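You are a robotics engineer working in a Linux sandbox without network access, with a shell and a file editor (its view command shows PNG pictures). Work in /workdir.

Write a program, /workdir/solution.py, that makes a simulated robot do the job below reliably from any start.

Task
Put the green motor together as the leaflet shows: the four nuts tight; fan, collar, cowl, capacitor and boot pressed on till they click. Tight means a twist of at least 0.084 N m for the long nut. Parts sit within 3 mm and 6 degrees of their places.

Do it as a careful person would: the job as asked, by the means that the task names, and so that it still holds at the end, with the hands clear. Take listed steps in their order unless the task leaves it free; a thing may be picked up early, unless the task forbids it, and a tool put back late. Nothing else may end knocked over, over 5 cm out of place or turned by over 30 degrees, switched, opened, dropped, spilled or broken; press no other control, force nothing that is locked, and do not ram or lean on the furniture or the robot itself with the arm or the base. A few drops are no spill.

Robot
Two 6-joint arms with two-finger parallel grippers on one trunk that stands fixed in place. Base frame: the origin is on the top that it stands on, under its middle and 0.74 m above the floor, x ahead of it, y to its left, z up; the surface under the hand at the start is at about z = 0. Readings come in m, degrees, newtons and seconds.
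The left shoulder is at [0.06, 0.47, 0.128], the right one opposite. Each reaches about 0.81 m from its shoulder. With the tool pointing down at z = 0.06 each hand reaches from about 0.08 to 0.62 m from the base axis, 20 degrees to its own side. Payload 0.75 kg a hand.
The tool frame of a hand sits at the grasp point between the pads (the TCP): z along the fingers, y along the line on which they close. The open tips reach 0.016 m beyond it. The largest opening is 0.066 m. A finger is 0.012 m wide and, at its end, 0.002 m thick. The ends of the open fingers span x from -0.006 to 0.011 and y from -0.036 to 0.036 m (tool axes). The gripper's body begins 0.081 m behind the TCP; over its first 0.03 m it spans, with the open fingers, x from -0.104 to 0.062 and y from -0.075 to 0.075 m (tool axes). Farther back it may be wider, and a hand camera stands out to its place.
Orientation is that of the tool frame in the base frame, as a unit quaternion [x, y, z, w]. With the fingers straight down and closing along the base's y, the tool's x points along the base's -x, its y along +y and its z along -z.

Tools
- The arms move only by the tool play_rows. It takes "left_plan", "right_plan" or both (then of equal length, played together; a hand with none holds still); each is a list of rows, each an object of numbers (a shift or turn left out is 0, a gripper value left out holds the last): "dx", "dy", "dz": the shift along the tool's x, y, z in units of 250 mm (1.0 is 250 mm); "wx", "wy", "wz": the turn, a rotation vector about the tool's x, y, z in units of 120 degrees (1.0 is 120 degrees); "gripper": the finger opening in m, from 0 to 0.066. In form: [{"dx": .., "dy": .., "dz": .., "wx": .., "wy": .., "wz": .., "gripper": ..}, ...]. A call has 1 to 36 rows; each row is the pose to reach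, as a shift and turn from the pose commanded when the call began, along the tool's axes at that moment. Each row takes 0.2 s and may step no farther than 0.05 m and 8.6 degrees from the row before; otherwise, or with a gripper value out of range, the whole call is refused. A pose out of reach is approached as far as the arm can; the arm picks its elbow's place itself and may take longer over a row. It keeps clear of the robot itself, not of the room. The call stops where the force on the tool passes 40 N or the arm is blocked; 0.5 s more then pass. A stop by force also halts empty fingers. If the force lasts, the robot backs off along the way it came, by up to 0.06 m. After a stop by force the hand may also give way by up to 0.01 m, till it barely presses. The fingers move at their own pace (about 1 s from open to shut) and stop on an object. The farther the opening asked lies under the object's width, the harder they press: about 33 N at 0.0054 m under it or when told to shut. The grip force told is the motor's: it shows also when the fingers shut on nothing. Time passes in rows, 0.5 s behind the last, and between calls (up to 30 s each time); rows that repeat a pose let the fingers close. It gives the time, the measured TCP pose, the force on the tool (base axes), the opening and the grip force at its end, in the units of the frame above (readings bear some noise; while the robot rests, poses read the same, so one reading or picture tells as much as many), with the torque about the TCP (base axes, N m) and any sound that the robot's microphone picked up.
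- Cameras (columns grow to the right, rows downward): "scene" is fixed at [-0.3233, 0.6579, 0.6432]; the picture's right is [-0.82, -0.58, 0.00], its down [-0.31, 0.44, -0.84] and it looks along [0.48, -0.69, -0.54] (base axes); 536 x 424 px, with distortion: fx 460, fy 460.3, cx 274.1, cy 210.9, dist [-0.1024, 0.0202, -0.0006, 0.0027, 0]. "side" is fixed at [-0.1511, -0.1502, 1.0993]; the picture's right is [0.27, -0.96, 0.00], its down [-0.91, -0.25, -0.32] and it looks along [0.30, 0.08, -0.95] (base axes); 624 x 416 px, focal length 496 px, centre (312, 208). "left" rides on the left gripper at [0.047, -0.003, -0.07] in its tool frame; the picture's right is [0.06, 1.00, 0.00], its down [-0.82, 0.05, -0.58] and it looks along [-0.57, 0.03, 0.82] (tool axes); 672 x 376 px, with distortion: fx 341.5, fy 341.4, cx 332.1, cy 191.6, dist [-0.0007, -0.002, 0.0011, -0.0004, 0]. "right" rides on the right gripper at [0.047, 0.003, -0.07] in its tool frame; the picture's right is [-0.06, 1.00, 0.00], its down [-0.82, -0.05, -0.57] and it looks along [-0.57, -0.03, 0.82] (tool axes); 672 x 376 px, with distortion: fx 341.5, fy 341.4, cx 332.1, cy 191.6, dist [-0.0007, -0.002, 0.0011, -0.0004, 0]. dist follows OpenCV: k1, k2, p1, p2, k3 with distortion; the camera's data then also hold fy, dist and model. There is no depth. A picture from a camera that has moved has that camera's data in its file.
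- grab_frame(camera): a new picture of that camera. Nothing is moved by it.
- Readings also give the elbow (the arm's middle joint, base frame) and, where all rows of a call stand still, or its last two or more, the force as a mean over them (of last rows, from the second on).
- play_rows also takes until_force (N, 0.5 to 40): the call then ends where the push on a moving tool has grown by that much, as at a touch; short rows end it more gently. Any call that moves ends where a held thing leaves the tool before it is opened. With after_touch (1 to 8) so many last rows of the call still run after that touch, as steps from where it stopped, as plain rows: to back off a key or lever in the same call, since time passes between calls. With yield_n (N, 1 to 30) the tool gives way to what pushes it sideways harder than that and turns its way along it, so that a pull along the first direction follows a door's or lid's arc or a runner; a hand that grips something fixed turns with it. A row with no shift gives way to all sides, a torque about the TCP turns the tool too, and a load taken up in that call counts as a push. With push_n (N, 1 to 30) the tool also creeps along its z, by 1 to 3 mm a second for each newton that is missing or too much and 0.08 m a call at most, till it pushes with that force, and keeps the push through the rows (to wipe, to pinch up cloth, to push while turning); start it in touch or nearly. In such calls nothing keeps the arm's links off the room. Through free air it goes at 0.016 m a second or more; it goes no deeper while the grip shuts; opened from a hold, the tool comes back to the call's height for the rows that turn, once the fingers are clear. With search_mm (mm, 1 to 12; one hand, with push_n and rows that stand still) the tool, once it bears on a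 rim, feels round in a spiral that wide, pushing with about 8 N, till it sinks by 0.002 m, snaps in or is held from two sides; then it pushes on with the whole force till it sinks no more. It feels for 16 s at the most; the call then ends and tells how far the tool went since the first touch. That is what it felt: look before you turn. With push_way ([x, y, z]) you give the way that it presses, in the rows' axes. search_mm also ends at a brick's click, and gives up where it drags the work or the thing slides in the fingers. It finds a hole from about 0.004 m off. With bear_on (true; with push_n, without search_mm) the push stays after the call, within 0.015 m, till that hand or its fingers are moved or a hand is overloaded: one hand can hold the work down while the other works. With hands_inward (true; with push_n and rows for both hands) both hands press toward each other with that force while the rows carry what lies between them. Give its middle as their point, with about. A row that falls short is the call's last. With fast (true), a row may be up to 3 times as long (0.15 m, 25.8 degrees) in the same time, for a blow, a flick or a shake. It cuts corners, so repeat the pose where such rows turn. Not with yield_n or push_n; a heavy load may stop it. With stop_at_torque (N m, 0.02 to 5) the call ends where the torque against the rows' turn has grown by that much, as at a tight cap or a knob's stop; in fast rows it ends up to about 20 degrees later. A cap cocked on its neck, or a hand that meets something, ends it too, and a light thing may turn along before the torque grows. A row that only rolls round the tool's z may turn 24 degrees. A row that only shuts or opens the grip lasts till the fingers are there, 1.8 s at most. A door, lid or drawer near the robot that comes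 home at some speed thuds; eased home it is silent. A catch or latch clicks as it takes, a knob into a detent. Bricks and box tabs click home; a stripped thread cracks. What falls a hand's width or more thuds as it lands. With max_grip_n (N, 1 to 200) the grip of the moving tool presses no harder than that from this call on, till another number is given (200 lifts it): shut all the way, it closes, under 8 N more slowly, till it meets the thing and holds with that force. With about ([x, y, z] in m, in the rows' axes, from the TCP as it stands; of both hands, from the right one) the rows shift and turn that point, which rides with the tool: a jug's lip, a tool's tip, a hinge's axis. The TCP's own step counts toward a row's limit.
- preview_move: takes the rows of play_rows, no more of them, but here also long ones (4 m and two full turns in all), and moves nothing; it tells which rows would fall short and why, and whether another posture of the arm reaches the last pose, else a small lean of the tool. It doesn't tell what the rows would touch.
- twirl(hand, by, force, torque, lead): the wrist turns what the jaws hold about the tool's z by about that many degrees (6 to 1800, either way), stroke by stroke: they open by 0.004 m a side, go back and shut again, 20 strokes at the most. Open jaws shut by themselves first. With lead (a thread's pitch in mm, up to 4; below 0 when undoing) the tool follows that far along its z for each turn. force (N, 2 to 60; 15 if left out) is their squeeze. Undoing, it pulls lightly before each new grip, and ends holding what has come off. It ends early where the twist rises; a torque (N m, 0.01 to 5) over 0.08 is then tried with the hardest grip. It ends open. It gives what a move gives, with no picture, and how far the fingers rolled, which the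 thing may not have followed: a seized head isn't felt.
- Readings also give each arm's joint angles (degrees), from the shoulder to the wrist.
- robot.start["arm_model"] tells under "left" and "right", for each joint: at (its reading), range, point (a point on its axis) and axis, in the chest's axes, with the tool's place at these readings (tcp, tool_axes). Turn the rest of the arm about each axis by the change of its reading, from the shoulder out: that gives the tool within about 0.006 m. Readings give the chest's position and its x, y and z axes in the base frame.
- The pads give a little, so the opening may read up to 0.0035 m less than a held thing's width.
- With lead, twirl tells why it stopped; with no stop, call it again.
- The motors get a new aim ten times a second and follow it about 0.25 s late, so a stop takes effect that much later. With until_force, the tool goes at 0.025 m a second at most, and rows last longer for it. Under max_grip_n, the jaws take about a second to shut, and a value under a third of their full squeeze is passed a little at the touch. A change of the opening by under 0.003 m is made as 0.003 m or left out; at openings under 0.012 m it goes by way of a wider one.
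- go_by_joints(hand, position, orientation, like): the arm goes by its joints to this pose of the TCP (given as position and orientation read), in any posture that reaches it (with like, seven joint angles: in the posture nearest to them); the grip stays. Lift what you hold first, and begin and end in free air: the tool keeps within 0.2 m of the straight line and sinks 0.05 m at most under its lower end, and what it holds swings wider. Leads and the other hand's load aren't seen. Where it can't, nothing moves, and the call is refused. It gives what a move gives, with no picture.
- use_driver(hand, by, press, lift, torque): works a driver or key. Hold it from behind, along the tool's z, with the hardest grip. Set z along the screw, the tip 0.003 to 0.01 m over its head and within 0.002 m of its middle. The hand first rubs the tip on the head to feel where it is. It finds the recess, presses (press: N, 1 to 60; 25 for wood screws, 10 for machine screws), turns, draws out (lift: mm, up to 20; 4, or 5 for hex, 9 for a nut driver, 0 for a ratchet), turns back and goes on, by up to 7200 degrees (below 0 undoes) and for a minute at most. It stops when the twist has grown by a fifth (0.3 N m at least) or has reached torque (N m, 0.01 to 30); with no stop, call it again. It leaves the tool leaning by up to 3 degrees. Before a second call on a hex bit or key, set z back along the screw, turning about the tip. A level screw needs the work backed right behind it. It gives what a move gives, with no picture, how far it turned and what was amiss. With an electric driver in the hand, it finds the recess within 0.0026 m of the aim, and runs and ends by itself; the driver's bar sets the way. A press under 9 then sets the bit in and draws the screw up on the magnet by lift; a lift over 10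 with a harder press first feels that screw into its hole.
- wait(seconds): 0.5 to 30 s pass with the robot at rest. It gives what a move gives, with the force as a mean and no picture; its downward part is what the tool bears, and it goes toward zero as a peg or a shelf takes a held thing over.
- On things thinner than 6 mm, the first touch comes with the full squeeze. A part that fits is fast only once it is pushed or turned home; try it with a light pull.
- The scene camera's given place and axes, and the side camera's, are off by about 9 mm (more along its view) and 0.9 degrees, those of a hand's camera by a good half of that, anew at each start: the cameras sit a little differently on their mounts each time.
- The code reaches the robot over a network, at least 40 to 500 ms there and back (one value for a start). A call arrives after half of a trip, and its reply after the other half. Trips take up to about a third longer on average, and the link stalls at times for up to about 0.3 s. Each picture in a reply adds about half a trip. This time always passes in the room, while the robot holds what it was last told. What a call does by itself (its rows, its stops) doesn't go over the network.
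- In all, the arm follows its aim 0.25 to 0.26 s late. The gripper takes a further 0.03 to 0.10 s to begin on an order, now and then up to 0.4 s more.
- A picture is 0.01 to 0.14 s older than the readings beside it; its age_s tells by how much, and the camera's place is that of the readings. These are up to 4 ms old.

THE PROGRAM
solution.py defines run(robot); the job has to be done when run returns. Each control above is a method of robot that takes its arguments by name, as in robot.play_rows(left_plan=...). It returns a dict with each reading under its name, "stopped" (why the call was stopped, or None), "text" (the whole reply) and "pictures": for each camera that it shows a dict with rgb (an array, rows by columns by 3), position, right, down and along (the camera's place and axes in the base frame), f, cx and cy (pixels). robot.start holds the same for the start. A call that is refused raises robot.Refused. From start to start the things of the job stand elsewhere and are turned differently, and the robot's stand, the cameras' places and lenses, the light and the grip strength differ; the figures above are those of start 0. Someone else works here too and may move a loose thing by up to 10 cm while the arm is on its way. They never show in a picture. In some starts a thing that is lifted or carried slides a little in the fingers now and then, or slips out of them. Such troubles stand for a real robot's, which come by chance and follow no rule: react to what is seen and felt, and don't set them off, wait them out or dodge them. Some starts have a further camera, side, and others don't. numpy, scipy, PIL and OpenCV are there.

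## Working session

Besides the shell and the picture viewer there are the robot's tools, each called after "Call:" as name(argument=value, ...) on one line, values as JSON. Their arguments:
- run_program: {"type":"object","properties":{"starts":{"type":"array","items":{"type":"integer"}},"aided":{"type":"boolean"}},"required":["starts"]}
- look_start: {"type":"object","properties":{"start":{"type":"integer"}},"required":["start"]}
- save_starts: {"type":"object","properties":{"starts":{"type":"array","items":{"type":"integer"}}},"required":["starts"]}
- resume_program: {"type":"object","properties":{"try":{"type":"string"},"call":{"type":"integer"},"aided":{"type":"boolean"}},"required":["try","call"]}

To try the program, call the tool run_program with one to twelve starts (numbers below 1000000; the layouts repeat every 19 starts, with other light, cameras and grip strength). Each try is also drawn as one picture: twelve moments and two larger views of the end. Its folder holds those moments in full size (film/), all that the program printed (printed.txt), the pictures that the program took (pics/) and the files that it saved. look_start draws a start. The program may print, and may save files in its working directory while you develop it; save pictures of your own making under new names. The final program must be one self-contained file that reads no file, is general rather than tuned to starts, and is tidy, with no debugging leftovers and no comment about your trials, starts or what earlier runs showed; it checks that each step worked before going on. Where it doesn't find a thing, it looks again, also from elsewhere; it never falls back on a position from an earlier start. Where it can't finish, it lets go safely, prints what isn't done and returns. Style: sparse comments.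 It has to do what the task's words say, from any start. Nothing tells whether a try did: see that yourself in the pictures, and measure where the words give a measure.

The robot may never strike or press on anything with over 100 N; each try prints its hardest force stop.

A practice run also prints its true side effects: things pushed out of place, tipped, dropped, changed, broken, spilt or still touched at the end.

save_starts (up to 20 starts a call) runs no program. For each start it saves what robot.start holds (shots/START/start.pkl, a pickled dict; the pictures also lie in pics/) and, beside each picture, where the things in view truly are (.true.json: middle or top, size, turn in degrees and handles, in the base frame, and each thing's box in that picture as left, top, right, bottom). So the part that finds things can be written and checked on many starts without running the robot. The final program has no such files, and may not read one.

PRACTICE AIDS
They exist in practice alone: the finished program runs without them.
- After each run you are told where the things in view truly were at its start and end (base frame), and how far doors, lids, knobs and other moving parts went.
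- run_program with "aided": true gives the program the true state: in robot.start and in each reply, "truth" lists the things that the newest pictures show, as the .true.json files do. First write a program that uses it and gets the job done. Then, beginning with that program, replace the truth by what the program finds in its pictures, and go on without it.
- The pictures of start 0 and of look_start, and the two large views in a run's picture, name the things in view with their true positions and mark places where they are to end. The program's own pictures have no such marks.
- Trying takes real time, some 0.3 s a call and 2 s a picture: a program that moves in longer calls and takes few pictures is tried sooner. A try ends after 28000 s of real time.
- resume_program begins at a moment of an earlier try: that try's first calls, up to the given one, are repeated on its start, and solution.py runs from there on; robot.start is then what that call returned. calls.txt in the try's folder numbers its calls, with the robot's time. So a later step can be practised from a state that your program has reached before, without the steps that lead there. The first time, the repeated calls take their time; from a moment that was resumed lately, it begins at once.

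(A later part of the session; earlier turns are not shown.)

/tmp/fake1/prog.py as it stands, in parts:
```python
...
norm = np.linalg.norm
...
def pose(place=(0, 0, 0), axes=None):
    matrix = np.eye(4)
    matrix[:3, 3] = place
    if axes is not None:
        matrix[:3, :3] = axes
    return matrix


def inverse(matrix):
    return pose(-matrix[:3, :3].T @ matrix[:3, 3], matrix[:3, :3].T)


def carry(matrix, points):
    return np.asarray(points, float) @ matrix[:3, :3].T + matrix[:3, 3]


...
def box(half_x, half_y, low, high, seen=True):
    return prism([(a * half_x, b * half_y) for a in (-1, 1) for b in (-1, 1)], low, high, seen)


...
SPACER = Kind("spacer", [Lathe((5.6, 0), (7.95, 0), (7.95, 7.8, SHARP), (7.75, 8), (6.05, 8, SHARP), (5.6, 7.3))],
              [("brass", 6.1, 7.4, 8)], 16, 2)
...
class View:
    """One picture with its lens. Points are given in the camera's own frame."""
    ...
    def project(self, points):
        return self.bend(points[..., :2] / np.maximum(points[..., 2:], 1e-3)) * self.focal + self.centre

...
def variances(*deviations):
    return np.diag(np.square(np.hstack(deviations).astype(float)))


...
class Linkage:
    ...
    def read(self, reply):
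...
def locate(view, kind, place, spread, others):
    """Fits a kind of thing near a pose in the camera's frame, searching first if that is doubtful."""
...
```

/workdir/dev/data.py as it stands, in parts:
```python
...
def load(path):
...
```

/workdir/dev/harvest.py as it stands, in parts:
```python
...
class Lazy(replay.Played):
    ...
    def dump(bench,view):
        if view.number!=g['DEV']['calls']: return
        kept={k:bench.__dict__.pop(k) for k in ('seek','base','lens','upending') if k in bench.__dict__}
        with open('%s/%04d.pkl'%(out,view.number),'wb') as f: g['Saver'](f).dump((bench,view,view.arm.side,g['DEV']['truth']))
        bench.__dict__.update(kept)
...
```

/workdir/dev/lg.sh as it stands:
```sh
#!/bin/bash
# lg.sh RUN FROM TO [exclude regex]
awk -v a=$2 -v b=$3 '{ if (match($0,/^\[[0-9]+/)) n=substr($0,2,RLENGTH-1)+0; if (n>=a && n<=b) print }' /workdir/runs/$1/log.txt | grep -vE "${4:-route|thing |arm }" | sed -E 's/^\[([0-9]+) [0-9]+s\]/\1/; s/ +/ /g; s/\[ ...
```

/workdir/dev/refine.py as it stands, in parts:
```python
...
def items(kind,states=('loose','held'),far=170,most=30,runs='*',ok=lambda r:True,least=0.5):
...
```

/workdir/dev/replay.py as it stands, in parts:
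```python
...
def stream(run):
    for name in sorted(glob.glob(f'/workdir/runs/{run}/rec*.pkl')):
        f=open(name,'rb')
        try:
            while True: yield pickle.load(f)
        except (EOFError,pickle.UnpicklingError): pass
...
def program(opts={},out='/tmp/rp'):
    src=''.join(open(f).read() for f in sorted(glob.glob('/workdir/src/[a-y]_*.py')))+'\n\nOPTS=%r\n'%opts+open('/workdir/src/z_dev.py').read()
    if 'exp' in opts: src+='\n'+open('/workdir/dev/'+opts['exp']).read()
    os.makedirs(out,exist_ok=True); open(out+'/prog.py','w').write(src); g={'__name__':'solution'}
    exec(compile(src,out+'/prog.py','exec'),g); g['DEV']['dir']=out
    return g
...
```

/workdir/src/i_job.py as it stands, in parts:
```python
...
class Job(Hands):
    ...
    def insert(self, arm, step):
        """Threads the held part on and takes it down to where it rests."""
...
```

```bash
cd /workdir; sed -n 95,314p src/e_world.py
```

```text
        estimate.enter(self, variances((1.5, 1.5, 1.5, 3, 3, 2), (0.01, 0.04, 0.06, 0.25, 0.2, 0.1), self.WANDER,
                                       (5, 5, 5, 0.4, 0.4, 0.4), (5, 2, 0.8, 0.15, 0.4, 0.01)))

    def read(self, reply):
        side = self.side
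        q = np.delete(np.array(reply[side + "_joint angles"], float), 2)
        place = 1000 * np.array(reply[side + "_position"])
        slopes = self.nominal.jacobian(q)[:3]
        q += slopes.T @ np.linalg.solve(slopes @ slopes.T + 4 * np.eye(3), place - self.nominal.tool(q)[:3, 3])
        self.stand(q)
        self.width = 1000 * reply[side + "_grip_width"]
        self.force = np.array(reply[side + "_contact_force"], float)

    def stand(self, q):
        if self.q is not None:
            keep = np.exp(-norm(q - self.q) / 40)
            self.errors[12:] *= keep
            self.filter.fade(slice(self.span.start + 12, self.span.start + 18), keep, self.WANDER)
        self.q = q

    def correct(self, step):
        self.errors += step[:18]
        self.mount = nudged(self.mount, step[18:24])
        self.chain.base = nudged(self.chain.base, step[24:])

    def deviation(self, q):
        return self.errors[:6] + self.errors[6:12] * self.chain.moments(q, self.load) + self.errors[12:]

    @property
    def joints(self):
        return self.q + self.deviation(self.q)

    @property
    def tool(self):
        return self.chain.tool(self.joints)

    @property
    def camera(self):
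        return self.tool @ self.mount

    def slopes(self):
        """How the camera's pose, in its own axes, depends on the errors."""
        own = np.kron(np.eye(2), self.tool[:3, :3].T) @ self.chain.jacobian(self.joints)
        joints = transfer(inverse(self.mount)) @ own
        base = transfer(inverse(self.camera) @ self.chain.base)
        return np.hstack([joints, joints * self.chain.moments(self.q, self.load), joints, np.eye(6), base])


STANDING = variances(8, 8, 0.1, 0.1, 0.1, 15)


class World:
    """The things on the bench, kept up to date from pictures."""

    def __init__(self):
        self.filter = Filter()
        self.things, self.decoys = [], []

    def add(self, kind, place, state="loose", spread=STANDING):
        thing = Thing(kind, place, state)
        self.filter.enter(thing, spread)
        self.things.append(thing)
        return thing

    def put(self, thing, kind, place, spread=STANDING, glimpse=None):
        thing.kind, thing.pose, thing.state, thing.missed, thing.glimpse = kind, place, "loose", False, glimpse
        thing.last = thing.middle if glimpse is None else thing.last
        thing.fallen, thing.sure = thing.fallen or kind is not kind.base, 0.0
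        self.filter.reset(thing, spread)

    def miss(self, thing):
        """Notes that a thing is not where it was booked; if it was only glimpsed there, that was a mistake."""
        thing.missed = True
        if thing.glimpse is not None:
            note("dismissed", thing.kind.name, thing.middle)  # dev
            thing.state = "lost"
            self.decoys.append((thing.kind, thing.middle))

    def of(self, kind, *states):
        return [t for t in self.things if t.kind.base is kind.base and (t.state in states or not states)]

    def present(self):
        return [t for t in self.things if t.state in ("loose", "placed", "fixed")]

    def certain(self, view):
        return [t for t in self.present() if not t.missed and t not in view.doubts]

    def ground(self, points):
        """The height at which a small thing rests there: on the bench or on the housing's plate."""
        on_plate = [(np.abs(carry(inverse(t.pose), points)[..., :2]) < PLATE).all(-1) for t in self.of(HOUSING)]
        return PLATE_TOP * sum(on_plate)

    def shapes(self, view, things):
        back = inverse(view.camera)
        return [(t.kind.solids, back @ t.pose) for t in things] + [(MAST + PEDESTALS, back)]

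    def in_front(self, view, kind, place, thing=None):
        """The shapes that may hide a part of a thing at this place in the camera's frame."""
        middle, near = carry(place, kind.middle), []
        for other in self.present() if thing in self.things else self.certain(view):
            there = carry(inverse(view.camera), other.middle)
            cone = np.arcsin(min(1, other.kind.size / norm(there))) + np.arcsin(min(1, kind.size / norm(middle)))
            if other is not thing and np.arccos(min(1, unit(there) @ unit(middle))) < cone:
                near.append(other)
        return view.screens + self.shapes(view, near)

    def expect(self, view, thing):
        place = inverse(view.camera) @ thing.pose
        rows = self.filter.rows((view.arm, -transfer(inverse(place)) @ view.arm.slopes()))
        if thing in self.things:
            rows[:, thing.span] = np.eye(6)
        return place, rows, rows @ self.filter.spread @ rows.T

    def accept(self, view, thing, fit, limit=30.0):
        place, rows, _ = self.expect(view, thing)
        sight = np.r_[inverse(place)[:3, 3] - thing.kind.middle, 0, 0, 0]
        blur = variances([0.12] * 3, [0.15] * 3) + np.outer(sight, sight) * (0.12 / thing.kind.radius + 0.002) ** 2
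        correction, certainty, fit.surprise = self.filter.weigh(rows, place, fit, blur)
        if fit.surprise > limit:
            return False
        self.filter.correct(correction, certainty)
        view.camera = view.arm.camera
        return True

    def match(self, view, thing, extra=0.0):
        """Fits a thing near where it is expected."""
        place, _, spread = self.expect(view, thing)
        spread = 2 * spread + variances([0.3] * 3, [0.3] * 3) + extra
        return locate(view, thing.kind, place, spread, self.in_front(view, thing.kind, place, thing))

    def either_way(self, view, thing):
        """Books a fallen part the other way round once the pictures suit that better."""
        kind, ways = thing.kind, []
        about = pose((2 * kind.middle[0], 0, 0), rz(180)) if kind.on_side else pose()
        for thing.kind, thing.pose in ((kind, thing.pose), (kind.twin, thing.pose @ about)):
            ways.append((thing.kind, thing.pose, self.match(view, thing, variances(1.5, 1.5, 0.1, 0.1, 0.1, 2))))
        counts, scores = np.array([(fit.count, fit.score) for *_, fit in ways]).T
        if counts.min() > 30 and scores.max() > 0.6:
            thing.sure += counts * (scores - 0.5) @ (1, -1) / counts.max()
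        note("either way", kind.name, type(kind).__name__, counts, scores, thing.sure)  # dev
        turned = bool(thing.sure < -0.03)
        thing.kind, thing.pose, _ = ways[turned]
        if turned:
            thing.sure = -thing.sure
            self.filter.reset(thing, STANDING)

    def calibrate_mount(self, view):
        """Finds the camera's place on the hand from the outlines of the empty fingers."""
        arm = view.arm
        solids, expected = finger_edges(arm.width), inverse(arm.mount)
        rows = self.filter.rows((arm, np.pad(-transfer(arm.mount), ((0, 0), (18, 6)))))
        spread = 2 * rows @ self.filter.spread @ rows.T + variances([0.3] * 3, [0.1] * 3)
        fit = Fit(view, solids, expected, spread, start=search(view, solids, expected, spread, count=1500)[1])
        if fit.score < 0.75:
            return False
        self.filter.correct(*self.filter.weigh(rows, expected, fit, variances([0.4] * 3, [0.2] * 3))[:2])
        return True

    def candidates(self, view, kind):
        """Places where the picture has this kind's colour and nothing known stands."""
        colour, inner, outer, level = kind.paint[0]
        pitch = float(np.clip(outer / 8, 1.0, 4.0))
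        xs, ys = np.arange(-150, 480, pitch), np.arange(-560, 560, pitch)
        pixels = np.empty((len(ys), len(xs), 2), np.float32)
        for rows in np.array_split(np.arange(len(ys)), 16):
            points = np.stack(np.meshgrid(xs, ys[rows], level), -1)[:, :, 0]
            points[..., 2] += self.ground(points) * (kind.size < 35)
            seen = carry(inverse(view.camera), points)
            pixels[rows] = np.where(seen[..., 2:] > 20, view.project(seen), -9)
        taken = self.shapes(view, [t for t in self.certain(view) if t.kind.height > 20 or t.kind.radius > kind.radius - 3])
        raised = [([solid for solid in solids if solid.hull[:, 2].max() > 7], place) for solids, place in taken]
        free = ~view.cover(view.screens + raised, 1)
        suits, shown = (cv2.remap(np.float32(layer), pixels, None, cv2.INTER_LINEAR)
                        for layer in (view.colour(colour) * free, free))
        reach = kind.radius + 7
        radii = norm(np.dstack(np.mgrid[-reach:reach + pitch:pitch, -reach:reach + pitch:pitch]), axis=-1)
        band, beyond = (radii > inner - 0.5) & (radii < outer + 0.5), (radii > reach - 4) & (radii < reach)
        rest = (radii < inner - 2) | beyond if 2 < inner < 9 else beyond
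        mean = lambda layer, kernel: cv2.filter2D(layer, -1, np.float32(kernel / kernel.sum()))
        response = (mean(suits, band) - mean(suits, rest)) / np.maximum(mean(shown, band), 0.6)
        peaks = (response > 0.3) & (response == cv2.dilate(response, np.ones((int(kind.radius / pitch) * 2 + 1,) * 2)))
        spots = [np.array([xs[j], ys[i], 0]) for i, j in np.argwhere(peaks)[np.argsort(-response[peaks])[:6]]]
        return [spot + self.ground(spot) * (kind.size < 35) * UP for spot in spots if on_bench(spot)]

    def examine(self, view, kind, spot):
        """The best fit of a thing of this kind that rests on the bench near a spot."""
        extra = variances([2 + min(kind.radius, 80) / 10] * 2, 0.1, 0.1, 0.1, 6)
        yaws = np.arange(0, kind.period or 1, 15)
        fits = [self.match(view, Thing(kind, pose(spot, rz(yaw))), extra) for yaw in yaws]
        return max(fits, key=lambda fit: fit.score)

    def discover(self, view, kind):
        """Fits of things of this kind that are not known to stand there."""
        found = []
        for spot in self.candidates(view, kind):
            fit = self.examine(view, kind, spot)
            if fit.support > 0.6 and fit.paint > 0.5 and fit.share > 0.55:
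                found.append(fit)
        return found


def locate(view, kind, place, spread, others):
    """Fits a kind of thing near a pose in the camera's frame, searching first if that is doubtful."""
    middle = carry(place, kind.middle)
    across = np.eye(3) - np.outer(unit(middle), unit(middle))
    motion = across @ place[:3, :3] @ transfer(pose(-kind.middle))[:3]
    doubt = np.sqrt(np.trace(motion @ spread @ motion.T)) * view.focal[0] / norm(middle)

    def paint(place):
        bands = [(colour, spots[~screened(others + [(kind.solids, place)], carry(place, spots + 0.5 * UP))
                                & view.inside(view.project(carry(place, spots)))]) for colour, spots in kind.spots]
        return [band for band in bands if len(band[1]) > 3]

    start = search(view, kind.solids, place, spread, others, paint(place))[1] if doubt > 2 else place
    fit = Fit(view, kind.solids, place, spread, 3.0, others, start)
    fit.paint = min((view.colour(colour)[tuple(np.rint(view.project(carry(fit.place, spots))).astype(int).T[::-1])].mean()
                     for colour, spots in paint(fit.place)), default=0.0)
    fit.support = fit.score + 0.12 * ramp(fit.count, 90, 200)
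    fit.merit = fit.support + fit.paint / 4
    return fit
```

```bash
cd /workdir; cat dev/replay.py dev/at.py; cat src/z_dev.py | head -90; python - <<'E'
import re,glob,collections,numpy as np
for name in ['spacer','inger','earing','t seal','collar','fan','boot','acitor','cowl','nut','shield']:
    out=[]
    for f in sorted(glob.glob('runs/030_*/log.txt')+glob.glob('runs/024_*/log.txt')):
        p=[(float(a),float(b),float(c)) for a,b,c in re.findall(name+r' (\d\.\d+)/(\d\.\d)/(\d\.\d)',open(f).read())]
        p=np.array([x for x in p if x[0]>0.68 and x[1]>0.7])
        out.append('%d'%(100*(p[:,2]<0.55).mean()) if len(p) else '-')
    print(name,' '.join(out))
E
```

```text
"""replay.py RUN [opts]: runs the current sources on a recorded run's replies (commands are ignored)."""
import sys,glob,pickle,os
def stream(run):
    for name in sorted(glob.glob(f'/workdir/runs/{run}/rec*.pkl')):
        f=open(name,'rb')
        try:
            while True: yield pickle.load(f)
        except (EOFError,pickle.UnpicklingError): pass
def records(run): return list(stream(run))
class Played:
    class Refused(Exception): pass
    def __init__(s,run):
        r=records(run); s.start=r[0]; s.left=r[1:]
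    def __getattr__(s,name):
        def call(**kw):
            if not s.left: raise KeyboardInterrupt
            n,k,d=s.left.pop(0)
            if n!=name: print('diverged: asked',name,'recorded',n); raise KeyboardInterrupt
            if isinstance(d,tuple): raise s.Refused(*d)
            return d
        return call
def program(opts={},out='/tmp/rp'):
    src=''.join(open(f).read() for f in sorted(glob.glob('/workdir/src/[a-y]_*.py')))+'\n\nOPTS=%r\n'%opts+open('/workdir/src/z_dev.py').read()
    if 'exp' in opts: src+='\n'+open('/workdir/dev/'+opts['exp']).read()
    os.makedirs(out,exist_ok=True); open(out+'/prog.py','w').write(src); g={'__name__':'solution'}
    exec(compile(src,out+'/prog.py','exec'),g); g['DEV']['dir']=out
    return g
if __name__=='__main__':
    opts=dict(a.split('=',1) for a in sys.argv[2:]); g=program(opts,opts.get('out','/tmp/rp')); g['run'](Played(sys.argv[1]))
"""at.py RUN CALL: replays a run with its own program till that call has returned and it asks for the next; saves /tmp/at_RUN_CALL.pkl"""
import sys,os,pickle
sys.path.insert(0,'/workdir/dev'); import replay
run,stop=sys.argv[1],int(sys.argv[2])
g={'__name__':'solution'}; exec(compile(open(f'/workdir/runs/{run}/solution.py').read(),'prog','exec'),g)
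out='/tmp/at_%s'%run; os.makedirs(out,exist_ok=True); g['DEV'].update(dir=out,draw=False); B=[]
g['checkpoint']=lambda b,n: B.append(b)
class Lazy(replay.Played):
    def __init__(s): s.it=replay.stream(run); s.start=next(s.it); s.n=0
    def __getattr__(s,name):
        def call(**kw):
            if s.n==stop:
                with open('/tmp/at_%s_%d.pkl'%(run,stop),'wb') as f: g['Saver'](f).dump(B[-1])
                raise KeyboardInterrupt
            n,k,d=next(s.it); s.n+=1; assert n==name,(n,name,s.n)
            if isinstance(d,tuple): raise s.Refused(*d)
            return d
        return call
g['run'](Lazy())
import os, pickle, time, traceback, io
np.set_printoptions(precision=2, suppress=True, linewidth=220)
DEV = dict(log=None, calls=0, clock=0.0, pic=0, truth=None, dir='.', draw=True)
def note(*a):
    if DEV['log'] is None: DEV['log'] = open(DEV['dir'] + '/log.txt', 'w', buffering=1)
    print('[%d %.0fs]' % (DEV['calls'], DEV['clock']), *[round(float(x), 2) if isinstance(x, (float, np.floating)) else x for x in a], file=DEV['log'])
def note_fit(view, thing, fit):
    view.__dict__.setdefault('tried', []).append((thing, fit))
def note_view(bench, view):
    tried = view.__dict__.get('tried', [])
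    note('view', view.number, view.arm.side, ' | '.join('%s %.2f/%.1f/%.1f%s' % (t.kind.name[-6:], f.score, f.share, f.paint, ' s%.0f' % f.surprise * int(f.surprise > 8) if t in view.fits and hasattr(f, 'surprise') else '' if t in view.fits else ' X%.0f' % getattr(f, 'surprise', 0)) for t, f in tried if f.count > 20 and (f.share > 0.25 or f.count > 50) and t.state != 'held'))
    if not DEV['draw']: return
    im = cv2.resize((255 * (view.rgb[:, :, ::-1] / 255.) ** 0.8).astype(np.uint8), None, fx=2, fy=2, interpolation=cv2.INTER_CUBIC)
    for f in {id(f): f for f in [f for _, f in tried] + list(view.fits.values())}.values():
        if f.count >= 10 and hasattr(f, 'hits') and len(f.hits) == len(f.points):
            for p, h in zip(view.project(carry(f.place, f.points)), f.hits):
                cv2.circle(im, tuple(int(v) for v in ((p + 0.5) * 2 - 0.5) * 16), 14, (0, 255, 0) if h else (0, 0, 255), -1, cv2.LINE_AA, 4)
    os.makedirs(DEV['dir'] + '/o', exist_ok=True)
    cv2.imwrite(DEV['dir'] + '/o/%03d.jpg' % view.number, im[::-1, ::-1])
    view.tried = []
NAMES = {'rotor': 'cleaned rotor', 'bearing': 'bearing', 'fan': 'cooling fan', 'capacitor': 'motor capacitor'}
def note_truth(kind):
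    for t in DEV['truth'] or []:
        if NAMES.get(kind.name, kind.name) in t['name'] and (kind is not NUT or t['centre'][2] > 0.05): note('  truth', t['name'], [round(1000 * c) for c in t['centre']], 'z', t['foot_top_z'], 'yaw', t['yaw'], 'tilt', t['tilt'], {k: v for k, v in t.items() if k not in ('name', 'centre', 'size', 'yaw', 'tilt', 'foot_top_z', 'box')} or '')
def note_world(bench):
    for t in bench.world.present():
        s = np.sqrt(np.abs(np.diag(bench.world.filter.spread)[t.span]))
        note('  thing', t.kind.name, t.state, 'MISSED' * int(t.missed), t.pose[:3, 3], 'yaw %.1f lean %.1f' % (heading(t.pose[:, 0]), lean_of(t.pose)), s[:3])
    for a in bench.arms: note('  arm', a.side, a.errors[:12], a.mount[:3, 3], step_between(a.nominal.base, a.chain.base), a.bias[-1], a.bias[1])
def _slim(self): return {k: v for k, v in self.__dict__.items() if k in ('rgb', 'size', 'focal', 'centre', 'lens')}
View.__getstate__ = _slim
class Saver(pickle.Pickler):
    def persistent_id(self, o):
        if isinstance(o, Kind): return o.name + '~' * o.on_side + '^' * isinstance(o, Inverted)
        if isinstance(o, Recorder): return '#robot'
        if isinstance(o, type) and globals().get(o.__name__) is o and o.__module__ == Kind.__module__: return '@' + o.__name__
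        if isinstance(o, dict) and 'pictures' in o: return '#reply'
class Loader(pickle.Unpickler):
    def persistent_load(self, k):
        if k == '#robot': return DEV['robot']
        if k == '#reply': return {}
        if k[0] == '@': return globals()[k[1:]]
        v = next(v for v in globals().values() if isinstance(v, Kind) and v.name == k.rstrip('~^'))
        return v.lying if k[-1] == '~' else v.inverted if k[-1] == '^' else v
def checkpoint(bench, name):
    note('=====', name, 'cpu %.0f real %.0f' % (time.process_time(), time.time() - DEV['t0']))
    with open(DEV['dir'] + '/state_%s_%d.pkl' % (name.replace(' ', ''), DEV['calls']), 'wb') as f: Saver(f).dump(bench)
    if OPTS.get('stop') == name.replace(' ', ''): raise KeyboardInterrupt
class Recorder:
    def __init__(self, robot):
        self.r, self.Refused, self.start = robot, robot.Refused, robot.start
        self.n = 0; self.f = open(DEV['dir'] + '/rec000.pkl', 'wb'); pickle.dump(robot.start, self.f)
    def __getattr__(self, name):
        def call(**kw):
            DEV['calls'] += 1
            if self.f.tell() > 30e6: self.n += 1; self.f.close(); self.f = open(DEV['dir'] + '/rec%03d.pkl' % self.n, 'wb')
            try: d = getattr(self.r, name)(**kw)
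            except self.Refused as e:
                note('REFUSED', name, e); pickle.dump((name, kw, e.args), self.f); raise
            pickle.dump((name, kw, d), self.f); self.f.flush()
            DEV['clock'] = d.get('clock', DEV['clock'])
            if name == 'grab_frame': DEV['truth'] = d.get('truth')
            if name == 'preview_move': return d
            odd = {k: v for k, v in d.items() if v and not k.startswith(('left_', 'right_', 'chest')) and 'allow a turn' not in k and not k.startswith(('stopped in','arm_model','stops so')) and k not in ('text', 'clock', 'truth', 'pictures', 'taken')}
            if odd: note('reply', name, odd)
            return d
        return call
_View_init = View.__init__
def _init(self, p): _View_init(self, p); self.number = DEV['calls']
View.__init__ = _init
_run = run
def run(robot):
    DEV['t0'] = time.time()
    DEV['robot'] = robot = Recorder(robot)
    try:
        if 'state' in OPTS:
            DEV['calls'] = int(OPTS['state'].split('_')[-1][:-4])
            bench = Loader(open('/workdir/runs/' + OPTS['state'], 'rb')).load()
            globals().get('experiment', Job.work)(bench)
        elif 'exp' in OPTS: experiment(Job(robot))
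        else: _run(robot)
    except KeyboardInterrupt: note('stopped by option')
    except Exception:
        note(traceback.format_exc()); print(traceback.format_exc()[-600:])
    note('END cpu %.0f real %.0f' % (time.process_time(), time.time() - DEV['t0']))
spacer 0 0 22 14 0 0 0 0 25 25 10 0 0 85 33 0 0 0 36 0 0 13 22 100
inger 0 0 0 0 0 0 0 0 0 0 0 0 20 0 0 0 0 0 0 0 0 0 0 0
earing 0 0 0 0 0 0 0 0 0 11 0 0 0 0 0 0 0 0 0 0 0 0 0 0
t seal 41 9 0 0 14 0 0 0 0 0 0 0 0 0 0 0 0 0 0 0 7 0 0 0
collar - 0 0 0 0 0 0 0 0 0 0 0 0 0 0 0 0 0 0 0 0 4 0 14
fan 0 0 5 0 14 0 0 0 0 0 7 0 0 25 0 0 0 0 0 0 0 0 0 40
boot 0 0 0 0 0 0 0 0 0 0 0 0 0 0 0 0 0 0 0 0 0 0 0 0
acitor 0 0 0 0 0 0 0 0 0 0 0 0 0 0 0 0 0 0 0 0 0 0 0 0
cowl 0 0 0 7 0 0 0 11 0 0 0 0 0 0 0 0 0 28 0 0 0 0 0 0
nut 0 3 0 0 0 0 0 0 0 0 7 1 0 0 0 0 0 0 0 0 0 0 1 0
shield 0 - 0 - 0 0 0 0 0 0 0 0 0 0 0 0 0 0 0 0 - - 0 0
```

```bash
cd /workdir; export OMP_NUM_THREADS=1 OPENBLAS_NUM_THREADS=1; cat > dev/crops.py <<'E'
"""crops.py: collects hand-camera pictures in which a named thing shows, with its true box."""
import sys,pickle,glob,os,numpy as np
sys.path.insert(0,'/workdir/dev'); import replay
out=[]
for run in sys.argv[2:]:
    n=0
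    for i,r in enumerate(replay.stream(run)):
        if i==0: continue
        name,kw,d=r
        if name!='grab_frame' or isinstance(d,tuple): continue
        side=kw['camera']
        tr=[t for t in d.get('truth',[])]
        if any(k in t['name'] and t['centre'][2]<0.03 for t in tr for k in ('spacer',)):
            out.append((run,i,side,d['pictures'][side],1000*d[side+'_grip_width'] if side+'_grip_width' in d else 66,tr)); n+=1
    print(run,n,flush=True)
pickle.dump(out,open(sys.argv[1],'wb'))
print(out[0][5][:2])
E
timeout 500 python dev/crops.py /tmp/sp.pkl 030_start57 030_start58 030_start62 030_start72 030_start69 030_start66 024_start46 024_start52 024_start53 030_start56
```

```text
030_start57 120
030_start58 102
030_start62 163
030_start72 145
030_start69 123
030_start66 85
024_start46 128
024_start52 114
024_start53 146
030_start56 104
[{'name': 'cleaned rotor', 'centre': [0.18, 0.155, 0.091], 'size': [0.045, 0.045, 0.165], 'yaw': -90.0, 'tilt': 0, 'foot_top_z': [0.008, 0.173]}, {'name': 'white grease slinger', 'centre': [0.033, 0.115, 0.004], 'size': [0.03, 0.03, 0.008], 'yaw': -114.0, 'tilt': 0, 'foot_top_z': [0.0, 0.008]}]
```

```bash
cd /workdir; export OMP_NUM_THREADS=1 OPENBLAS_NUM_THREADS=1; cat > dev/sp1.py <<'E'
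import sys,pickle,re,numpy as np,cv2,collections
sys.path.insert(0,'/workdir/dev'); import replay
g=replay.program(); globals().update({k:v for k,v in g.items() if not k.startswith('__')})
data=pickle.load(open('/tmp/sp.pkl','rb'))
logs={}
tiles=collections.defaultdict(list); keep=[]
for run,i,side,pic,width,tr in data:
    if run not in logs: logs[run]={int(a):(float(b),float(c),float(d)) for a,b,c,d in re.findall(r'view (\d+) .*spacer (\d\.\d+)/(\d\.\d)/(\d\.\d)',open('runs/%s/log.txt'%run).read())}
    if i not in logs[run] or logs[run][i][1]<0.8: continue
    t=[t for t in tr if 'spacer' in t['name']][0]
    v=View(pic); v.screens=[]
    c=1000*np.array(t['centre'])-[0,0,4]
    place=inverse(v.camera)@pose(c)
    d=norm(place[:3,3])
    best=max((locate(v,SPACER,place@pose((dx,dy,0)),variances(d/40,d/40,2,1,1,0.1),[]) for dx in (-d/18,0,d/18) for dy in (-d/18,0,d/18)),key=lambda f:f.score)
    if best.score<0.55: continue
    keep.append((run,i,pic,best.place))
    p=v.project(carry(best.place,SPACER.middle)); r=1.6*SPACER.size*v.focal[0]/d
    M=np.array([[40/r,0,40-p[0]*40/r],[0,40/r,40-p[1]*40/r]])
    tile=cv2.warpAffine(v.rgb[:,:,::-1],M,(80,80),flags=cv2.INTER_CUBIC)[::-1,::-1].copy()
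    cv2.putText(tile,'%.2f %.1f'%(logs[run][i][0],logs[run][i][2]),(1,10),0,0.35,(255,0,0),1)
    tiles[run].append(tile)
pickle.dump(keep,open('/tmp/sp2.pkl','wb'))
rows=[np.hstack((t+[0*t[0]]*16)[:16]) for t in tiles.values()]
cv2.imwrite('v/a.png',np.vstack(rows)); print(list(tiles))
E
timeout 550 python dev/sp1.py
```

```text
['030_start57', '030_start58', '030_start62', '030_start72', '030_start69', '030_start66', '024_start46', '024_start52', '024_start53', '030_start56']
```

View /workdir/v/a.png

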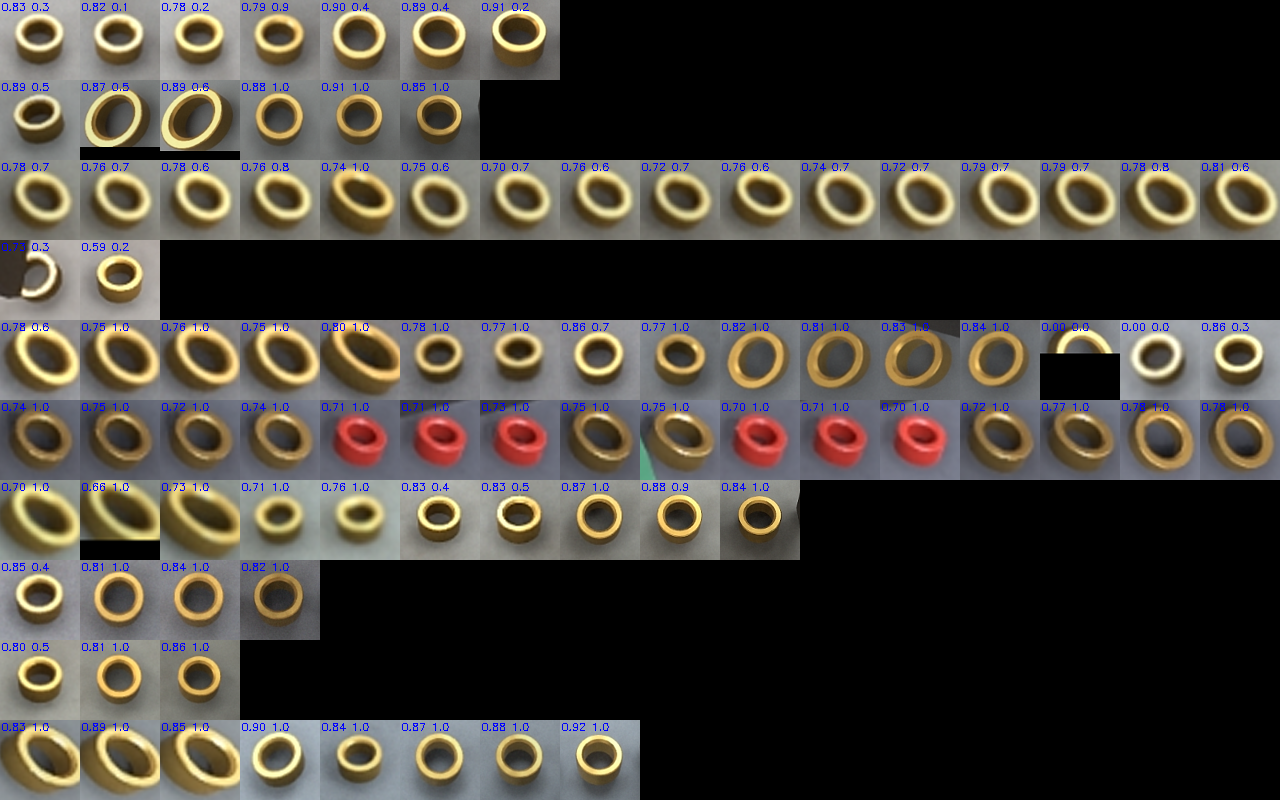

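```bash
cd /workdir; bash dev/lg.sh 030_start69 680 760 "view|thing |arm |leeway|settle|feel" 200 | head -70; echo ------; bash dev/lg.sh 030_start59 105 135 "view|thing |arm |leeway|settle|feel" 240 | head -30; echo -----; bash dev/lg.sh 030_start66 505 522 "view|thing |arm |leeway|settle" 240 | head -30
```

```text
691 truth black dust seal [139, -20, 190] z [0.186, 0.194] yaw 82.0 tilt 1 
691 ===== gate dust seal cpu 133 real 2913
692 gate 179.0 foot 172.37 off [1.08 1.43 -0.44] [0.2 -4.7 1.2]
693 truth black dust seal [140, -19, 181] z [0.175, 0.186] yaw 80.0 tilt 6 
694 near 135.71 [0.8 4.7 0.5]
695 seat 127.71 [-0.8 0.1 3.2]
699 along dust seal 0.74 175.34 None 129.97
699 checked dust seal None None [0.24 0.06 48.84 -0. -0. 158.77]
699 truth black dust seal [141, -19, 179] z [0.171, 0.187] yaw 84.0 tilt 18 
699 ===== press dust seal cpu 137 real 2974
699 TROUBLE no free way for the right hand 
702 route 217.35 (0, 0) (0, 0) 18 [(14.974605560302734), 30.0]
703 ===== dust seal cpu 142 real 3010
703 route 243.41 (0, 0) (0, 0) 18 [30.0, 30.0]
705 along dust seal 0.73 175.02 None 178.8
705 checked dust seal None None [0.23 0.06 47.52 -0. 0. 157.87]
705 truth black dust seal [141, -19, 179] z [0.171, 0.187] yaw 84.0 tilt 18 
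705 ===== press dust seal cpu 144 real 3021
705 route 243.32 (0, 0) (0, 0) 18 [30.0, 30.0]
715 reply play_rows {'stopped': 'stopped in row 20 (right hand): the force on the tool passed its limit at 43 N (the readings are from after the stop); the commanded pose is now the measured one'}
715 stopped right stopped in row 20 (right hand): the force on the tool passed its limit at 43 N (the readings are from after the stop); the commanded pose is now the measured one []
716 TROUBLE the right hand was stopped on its way 
719 route 224.04 (0, 0) (0, 0) 18 [(23.413654327392578), 30.0]
720 ===== dust seal cpu 147 real 3101
720 route 240.63 (0, 0) (0, 0) 18 [30.0, 30.0]
722 along dust seal 0.8 174.8 0.63 174.92
722 checked dust seal 0.63 0.9 [0.25 0.07 47.29 -0. -0. 157.27]
722 truth black dust seal [140, -20, 178] z [0.171, 0.185] yaw 84.0 tilt 12 
722 ===== press dust seal cpu 149 real 3111
722 route 241.24 (0, 0) (0, 0) 18 [30.0, 30.0]
733 touch 129.73 13.5 [-0.69 0.99 -51.06] [0.1 -2.1 4.5]
734 push 14 129.81 [-0.7 1.02 -50.98] [0.2 -0.1 16.4]
740 along dust seal 0.7 130.78 0.68 130.14
740 checked dust seal 0.68 1.0 [0. 0. 0.64 -0. -0. 157.27]
740 truth black dust seal [140, -20, 134] z [0.13, 0.138] yaw 94.0 tilt 0 
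740 ===== spacer cpu 153 real 3188
751 plan spacer right 6.3 [-9.84 -107.05 0.06] tilt 9.98 [97.43 9.84 121.69 9.35 40.43 139.43]
752 route 212.43 (0, 0) (70, 0) 18 [(11.09930123324585), (15.90158462524414)]
754 wide spacer 0.0 0.0 0.02 [-0. -0. 0. 0. -0. -0.]
754 TROUBLE the spacer was not where it had been 
754 route 61.36 (0, 0) (0, 0) 18 [(16.000030517578125), 30.0]
755 ===== spacer cpu 158 real 3225
755 seek ['spacer'] right [13.9 -203.03 215.] 3196.29
755 route 215.0 (0, 0) (0, 0) 18 [30.0, 30.0]
757 found spacer Kind [-74.27 -115.6 0.] -0.0 0.71 0.72
757 route 98.17 (0, 0) (0, 0) 18 [30.0, 30.0]
759 route 97.74 (0, 0) (70, 0) 18 [30.0, 30.0]
------
118 drag 7.53 left 28.0 [-17.68 17.68 0.]
118 route 95.27 (70, 0) (0, 0) 10 [(4.361275596051216), (21.203754425048828)]
120 TROUBLE the left hand was stopped on its way 
120 route 181.93 (0, 0) (0, 0) 18 [30.0, 30.0]
121 ===== slinger cpu 87 real 610
-----
507 plan dust seal right 9.81 [-26.2 -75.67 0.03] tilt 39.96 [112.69 9.47 134.3 -86.29 21.28 112.2]
508 route 169.27 (0, 0) (0, 0) 18 [(22.688156127929688), 30.0]
509 route 54.78 (0, 0) (70, 0) 18 [30.0, 30.0]
516 probe 13.9 21.7
518 pinch 19.15 19.4 0.8
518 closed dust seal 19.4 0.8 [8.62 -0.35 17.8]
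520 feel dust seal 0.5 0.89 0.35 [0.62 0.48 0.04 -0.04 0.2 -0.12]
520 deliver 3.13 0 [80.49 -5.64 107.61 -1.83 38.23 1.86]
520 route 251.14 (70, 0) (0, 0) 18 [(12.145042419433594), (14.385005950927734)]
522 feel dust seal 0.5 0.9 0.8 [0.05 0.19 -0.13 0.06 -0.03 0.01]
```

```bash
cd /workdir; cat src/f_arm.py
```

```text
# ---------------------------------------------------------------- moving

PLAY = np.array([0.29, 0.18, 0.5, 0.2, 0.22, 0.27])
PLAY_UNDER_LOAD = np.array([0, 0.06, 0, 0, 0, 0])
SAG = np.array([0, 0.12, 0.12, 0.4, 0.4, 0])
GIVE = np.array([0.2, 0.2, 0.2, 0.4, 0.4, 0])
SCATTER = 0.1
OPEN = 66.0
LEAST_ELBOW = 27.0


def pointing(yaw, tilt):
    """Tool axes with the camera's view along yaw and the fingers tilted that way."""
    return rz(yaw) @ ry(-tilt) @ DOWN


def backed(tool, by):
    return shifted(tool, -by * tool[:3, 2])


class Arm(Linkage):
    """Drives an arm to true poses, allowing for the sag and the friction of its joints."""

    def __init__(self, robot, side, estimate):
        super().__init__(side, robot.start, estimate)
        self.robot = robot
        self.command = None
        self.way = np.ones(6)
        self.bias = {-1: np.zeros(6), 1: np.zeros(6)}
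        self.held = self.seen = self.gauge = None
        self.reply, self.clicks, self.slipped, self.failures = robot.start, 0, False, []

    @property
    def grip(self):
        """The pose of the held part in the tool's frame."""
        return self.mount @ self.seen

    @property
    def burden(self):
        return self.held and (self.held.kind, self.grip)

    @property
    def home(self):
        return self.chain.joints(self.station(35, 230, 280))

    def station(self, bearing, radius, level, tilt=0.0, roll=0.0):
        """A pose by its bearing from the shoulder, counted from straight ahead toward the other arm."""
        yaw = bearing * self.chain.sign
        return pose(self.chain.shoulder * [1, 1, 0] + around(radius, yaw, level), pointing(yaw + roll, tilt))

    def take(self, reply):
        self.reply = self.listen(reply)
        self.read(reply)
        return reply

    def listen(self, reply):
        sounds = str(reply.get("heard"))
        self.clicks += sounds.count("snap") + sounds.count("click") - sounds.count("pop")
        return reply

    def lag(self, q, way):
        moments = self.chain.moments(q, self.load)
        return (SAG * moments - way * (PLAY + PLAY_UNDER_LOAD * np.abs(moments))
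                + (1 + way) / 2 * self.bias[1] + (1 - way) / 2 * self.bias[-1])

    def reach(self, tool):
        """The joints for a pose, or None if they would be out of range."""
        q = self.chain.joints(tool)
        return q if (np.abs(q - LIMITS.mean(1)) < np.ptp(LIMITS, axis=1) / 2 - 6).all() and q[2] > LEAST_ELBOW else None

    def sync(self):
        """Gives the arm a known command near where it stands."""
        q = self.q - self.lag(self.q, np.zeros(6))
        q[2] = max(q[2], 16)
        tool = self.nominal.tool(q)
        try:
            self.take(self.robot.go_by_joints(hand=self.side, position=(tool[:3, 3] / 1000).tolist(),
                                              orientation=Rotation.from_matrix(tool[:3, :3]).as_quat().tolist()))
            self.command = q
        except self.robot.Refused:
            self.command = self.q - self.lag(self.q, np.zeros(6))

    def rows(self, commands, grip=None):
        start, rows = self.nominal.tool(self.command), []
        for q, width in zip(commands, np.broadcast_to(np.array(grip, object), len(commands))):
            step = step_between(start, self.nominal.tool(q)) / np.repeat([250, 120], 3)
            rows.append(dict(zip(("dx", "dy", "dz", "wx", "wy", "wz"), map(float, step))))
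            if width is not None:
                rows[-1]["gripper"] = float(np.clip(width, 0, OPEN)) / 1000
        return rows

    def send(self, commands, grip=None, **options):
        """Plays joint commands; tells whether the arm went through all of them."""
        for first in range(0, len(commands), 36):
            batch = commands[first:first + 36]
            reply = self.take(self.robot.play_rows(**{self.side + "_plan": self.rows(batch, grip)}, **options))
            self.command = batch[-1].copy()
            stopped = reply["stopped"] or any("out of reach" in key for key in reply)
            if stopped:
                note("stopped", self.side, reply["stopped"], [reply[k] for k in reply if "out of reach" in k])  # dev
                self.command = self.q.copy()
            barely = self.held and (self.held.kind.base is SEAL or self.gauge < 6)
            if self.held and self.width < self.gauge - 5 or barely and "left the tool" in str(stopped):
                self.slipped = True
                raise Trouble("the %s has slipped out of the fingers" % self.held.kind.name)
            if stopped:
                return False
        return True

    def follow(self, path, grip=None, free=True, relax=False):
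        """Goes through true joint angles. In free air it relaxes idle joints and learns how far the others trail."""
        here, commands, moved = self.q.copy(), [], np.zeros(6, bool)
        command = here - self.lag(here, np.zeros(6)) if free or relax else self.command
        for joints in path:
            goal = joints - self.deviation(joints - self.errors[:6])
            going = np.abs(goal - here) > 0.04
            self.way = np.where(going, np.sign(goal - here), self.way)
            command = np.where(going, goal - self.lag(goal, self.way), command)
            command[2] = max(command[2], 14)
            here, moved = np.where(going, goal, here), moved | going
            commands.append(command)
        if not self.send(commands, grip):
            self.sync()
            raise Trouble("the %s hand was stopped on its way" % self.side)
        if free:
            error = np.clip(self.q - here, -0.6, 0.6) * moved
            for way in (-1, 1):
                self.bias[way] += error * np.where(self.way == way, 0.35, 0.1)

    def line(self, goal, step=8.0, start=None):
        """Joints along a straight line to a pose."""
        start = self.tool if start is None else start
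        move = step_between(start, goal)
        count = int(max(norm(move[:3]) / step, norm(move[3:]) / 5)) + 1
        return [self.chain.joints(nudged(start, move * k / count)) for k in range(1, count + 1)]

    def glide(self, goal, step=8.0, start=None, free=True):
        self.follow(self.line(goal, step, start), free=free)

    def point_slopes(self, point):
        """Shift of a point that rides with the tool, and the tool's turn, for one degree of each joint."""
        slopes = self.chain.jacobian(self.joints)
        slopes[:3] += np.radians(np.cross(slopes[3:].T, self.tool[:3, :3] @ point)).T
        return slopes

    def settle(self, goal, point, within, gap=0.0, tries=8):
        """Corrects till a point that rides with the tool lies at its goal, or where a plunge of gap leads there.

        Each joint that moves stops a little at random, so as few are used as will do.
        within holds the tolerances across, upward, in lean and in turn.
        """
        for attempt in range(tries + 1):
            slopes, tool = self.point_slopes(point), self.tool
            miss = np.r_[carry(goal, point) - carry(tool, point), turn_of(goal[:3, :3] @ tool[:3, :3].T)]
            weigh = np.eye(6)
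            if gap:
                weigh[[0, 1, 3, 4], 2] = -slopes[[0, 1, 3, 4], 1] / slopes[2, 1]
                miss += gap * slopes[:, 1] / slopes[2, 1]
            note("settle", attempt, weigh @ miss)  # dev
            weigh /= np.repeat(within, (2, 1, 2, 1))[:, None]
            slopes, miss = weigh @ slopes, weigh @ miss
            if attempt == tries or max(norm(miss[:2]), abs(miss[2]), norm(miss[3:5]), abs(miss[5])) < 1:
                return
            options = []
            for use in map(np.array, list(itertools.product((0, 1), repeat=6))[1:]):
                change = np.linalg.solve((slopes * use).T @ (slopes * use) + 0.05 * np.eye(6), use * (slopes.T @ miss))
                options.append((((SCATTER * slopes * use) ** 2).sum() + ((slopes @ change - miss) ** 2).sum(), tuple(change)))
            self.follow([self.joints + min(options)[1]])

    def plunge(self, point, depth):
        """Lowers a point by the shoulder alone, which keeps its aim."""
        change = np.eye(6)[1] * depth / -self.point_slopes(point)[2, 1]
        shares = np.linspace(0, 1, int(abs(depth) / 2) + 2)
        self.follow([self.joints + change * share for share in shares], free=False, relax=True)

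    def wiggle(self, radius):
        """Circles the hand by its wrist while the rest of the arm keeps pressing."""
        middle = self.command.copy()
        swing = [np.r_[0, 0, 0, around(radius, angle)[:2], 0] for angle in range(0, 420, 30)]
        self.send([middle + step for step in swing] + [middle])

    def push(self, point, force):
        """Presses straight down at a point, each joint wound up by its share of the force."""
        twists = -force * np.degrees(self.point_slopes(point)[2]) / 1000
        command = self.q - self.lag(self.q, np.clip(twists, -1, 1)) + GIVE * twists
        return self.send(list(np.linspace(self.command, command, 5)[1:]) + [command] * 2)

    def rolls(self, angle, pace=23.9):
        """Commands that turn the hand clockwise by that angle."""
        goal = self.command + np.eye(6)[5] * self.chain.sign * angle
        return list(np.linspace(self.command, goal, int(abs(angle) / pace) + 2)[1:])

    def leeway(self, tool, width):
        """Asks the robot how much nearer to the mast or the arm's own base a low pose might be."""
        place, shoulder, most = tool[:3, 3] * [1, 1, 0], self.chain.shoulder * [1, 1, 0], 15.0
        by_mast = norm(place) < 170 or place[0] < 40 and place[1] * shoulder[1] < 0
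        if tool[2, 3] > 120 or not by_mast and norm(place - shoulder) > 280:
            return most
        inward = unit(-place if by_mast else shoulder - place)
        over = self.chain.joints(shifted(backed(tool, 80), 80 * UP))
        path = [*np.linspace(self.joints, self.home, 4)[1:], *np.linspace(self.home, over, 6)[1:],
                *(self.chain.joints(shifted(tool, by * inward)) for by in (-most, most))]
        rows = self.rows([q - self.deviation(q) - self.lag(q, np.zeros(6)) for q in path])
        text = self.robot.preview_move(**{self.side + "_plan": rows})["text"]
        note("leeway", self.side, tool[:3, 3], 180 - lean_of(tool), text[:130])  # dev
        short = re.search(r"row %d:.*?short by ([\d.]+) m" % len(rows), text)
        if not short and "%d (row" % len(rows) in text and "other arm" not in text:
            return -most
        wider = (min(width, 45) - min(self.width, 45)) / 4 * by_mast
        return most - 1000 * float(short[1] if short and "other arm" not in text else 0) - wider

    def open_to(self, width, squeeze=200):
        self.send([self.command], grip=width, max_grip_n=squeeze)

    def pinch(self, width):
        """Feels for a soft thing, then closes just so far that it is this wide, with the fingertips free of the bench."""
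        force = lambda: self.reply[self.side + "_finger_force"]
        for _ in range(3):
            self.open_to(width - 2)
            felt = force() > 2.1
            note("probe", self.width, force())  # dev
            self.open_to(width + 5)
            if felt:
                break
            self.plunge((PAD, 0, TIP), 1.2)
        aim = width - 0.2
        for left in range(7, -1, -1):
            self.open_to(aim)
            note("pinch", aim, self.width, force())  # dev
            rubs = self.width > width - 0.25 and force() > 2.1
            if abs(self.width - width) < 0.25 and not rubs or not left:
                break
            aim += 0.7 * (width - self.width) * (not rubs)
            self.open_to(width + 5)
            if rubs:
                self.plunge((PAD, 0, TIP), -1.0)

    def picture(self):
        view = View(self.listen(self.robot.grab_frame(camera=self.side))["pictures"][self.side])
        view.arm, view.q = self, self.q
        self.aim(view)
        return view

    def aim(self, view):
        view.camera = self.camera
        view.screens = [(fingers(round(self.width)), inverse(self.mount))]
        if self.held:
            view.screens.append((self.held.kind.solids, self.seen))

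    def paced(self, path, speed=28.0):
        """Picks rows along a fine path so that the arm starts and stops gently."""
        tools = [self.chain.tool(q) for q in path]
        steps = [step_between(a, b) for a, b in zip(tools, tools[1:])]
        gone = np.r_[0, np.cumsum([max(norm(s[:3]) / speed, norm(s[3:]) / 6.5, 1e-6) for s in steps])]
        count = int(gone[-1]) + 3
        rate = np.minimum(np.minimum(np.arange(1, count + 1), np.arange(count, 0, -1)) / 3, 1)
        marks = np.cumsum(rate) / rate.sum() * gone[-1]
        return list(np.array([np.interp(marks, gone, column) for column in np.array(path).T]).T)


class Room:
    """What the hands must keep clear of, as points with a margin each."""
    FIXED = np.vstack([cloud(MAST, 10), cloud(PEDESTALS, 14)])

    def __init__(self, world, skip=()):
        things = [t for t in world.present() if t not in skip]
        groups = [(self.FIXED, 4.0)] + [(carry(t.pose, t.kind.cloud), 15.0 if t.kind is LEAFLET else 0.0) for t in things]
        self.points = np.vstack([points for points, _ in groups]).astype(np.float32)
        self.margins = np.concatenate([np.full(len(points), margin) for points, margin in groups])

    def clearance(self, tool, width, load=None, most=30.0):
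        """The least gap round the hand; load is the kind and the in-hand pose of what it carries."""
        local = (self.points - np.float32(tool[:3, 3])) @ np.float32(tool[:3, :3])
        x, y, z = local.T
        near = (np.abs(x + 20) < 135) & (np.abs(y) < 125) & (np.abs(z + 50) < 220)
        local, margins, gap = local[near], self.margins[near], most
        x, y, z = local.T
        for block in fingers(round(width)) + BODY:
            low, high = block.corners.min(0) - gap - 15, block.corners.max(0) + gap + 15
            close = (x > low[0]) & (x < high[0]) & (y > low[1]) & (y < high[1]) & (z > low[2]) & (z < high[2])
            if close.any():
                gap = min(gap, (block.distance(local[close]) - margins[close]).min())
        gap = min(gap, 3 * carry(tool, np.vstack([block.corners for block in BODY]))[:, 2].min())
        if load and len(local):
            kind, grip = load
            own = carry(inverse(grip), local)
            outside = np.maximum(norm(own[:, :2], axis=1) - kind.radius, np.abs(own[:, 2] - kind.height / 2) - kind.height / 2)
            gap = min(gap, (outside - margins).min())
        return gap

    def route(self, arm, goal, width):
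        """Stretches of joint angles that lead to a pose without touching anything, or None."""
        load, ends = arm.burden, [arm.tool, goal]
        slack = [self.clearance(tool, width, load) for tool in ends]

        def bottom(tool):
            return carry(tool, carry(arm.grip, arm.held.kind.cloud) if load else [(0, 0, TIP)])[:, 2].min()

        floor = min(20.0, *(bottom(end) - 4 for end in ends))
        bend = max(LIMITS[4, 1] - 4, arm.joints[4] + 1)

        def safe(path, margin):
            if np.abs(np.diff(path, axis=0)).max(initial=0) > 45:
                return False
            for i in np.argsort(np.arange(len(path)) * 0.618 % 1):
                tool = arm.chain.tool(path[i])
                need = min(margin, *(gap - 1.5 + margin / 120 * norm((tool - end)[:3, 3]) for gap, end in zip(slack, ends)))
                if path[i][2] < 13 or path[i][4] > bend:
                    return False
                if bottom(tool) < floor or self.clearance(tool, width, load, margin + 1) < need:
                    return False
            return True

        def through(*tools):
            return [arm.chain.joints(tools[0])] + [q for a, b in zip(tools, tools[1:]) for q in arm.line(b, 10, a)]

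        @lru_cache(None)
        def leg(end, level, aside, margin):
            """The way between an end and a raised pose, nearer to the shoulder or farther ahead, if it is free."""
            start, (inward, ahead) = ends[end], aside
            home, rise = (arm.chain.shoulder - start[:3, 3]) * [1, 1, 0], max(level - start[2, 3], 0)
            if norm(home) - inward < 120 * bool(inward):
                return None
            top = shifted(start, inward * unit(home) + (ahead, 0, rise))
            while arm.chain.joints(top)[2] < LEAST_ELBOW - 2:
                top = shifted(top, 5 * unit(home))
            top = arm.chain.tool(np.minimum(arm.chain.joints(top), (180, 180, 180, 180, LIMITS[4, 1] - 8, 180)))
            paths = (through(start, shifted(start, first * UP), top) for first in (0, 20, 35, 55) if first <= rise)
            return next((path for path in paths if safe(path, margin)), None)

        def lowered(across):
            """The way out and across for a load, which is raised no sooner than it has to be."""
            tools = [arm.chain.tool(q) for q in across]
            drops = [tools[0][2, 3] - ends[0][2, 3]]
            for tool in tools:
                tries = np.arange(drops[-1], 0, -10)
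                drops.append(next((by for by in tries if safe([arm.chain.joints(shifted(tool, -by * UP))], 22)), 0))
            low, by = [tools[-1]], 0
            for tool, most in zip(tools[-2::-1], drops[-2::-1]):
                by = min(most, by + 2 * norm((tool - low[0])[:2, 3]))
                low.insert(0, shifted(tool, -by * UP))
            return through(ends[0], low[0]), through(*low)

        levels = min(end[2, 3] for end in ends) + np.array([0, 30, 60, 90, 120, 150, 190, 230, 270])
        asides = ((0, 0), (70, 0), (140, 0), (210, 0), (0, 100))
        options = itertools.product(levels[levels < 380], asides, asides, (18, 10, 5))
        for level, a, b, margin in sorted(options, key=lambda o: o[0] + 0.6 * sum(o[1] + o[2]) - 40 * o[3]):
            out, back = leg(0, level, a, margin), leg(1, level, b, margin)
            if out and back:
                across = list(np.linspace(out[-1], back[-1], int(np.abs(back[-1] - out[-1]).max() / 1.5) + 2))
                if safe(across, margin):
                    note("route", level, a, b, margin, slack)  # dev
                    if load and safe(sum(low := lowered(across), []), margin):
                        out, across = low
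                    return [path for path in (out, across, back[::-1]) if np.abs(path[-1] - path[0]).max() > 0.3]
        return None
```

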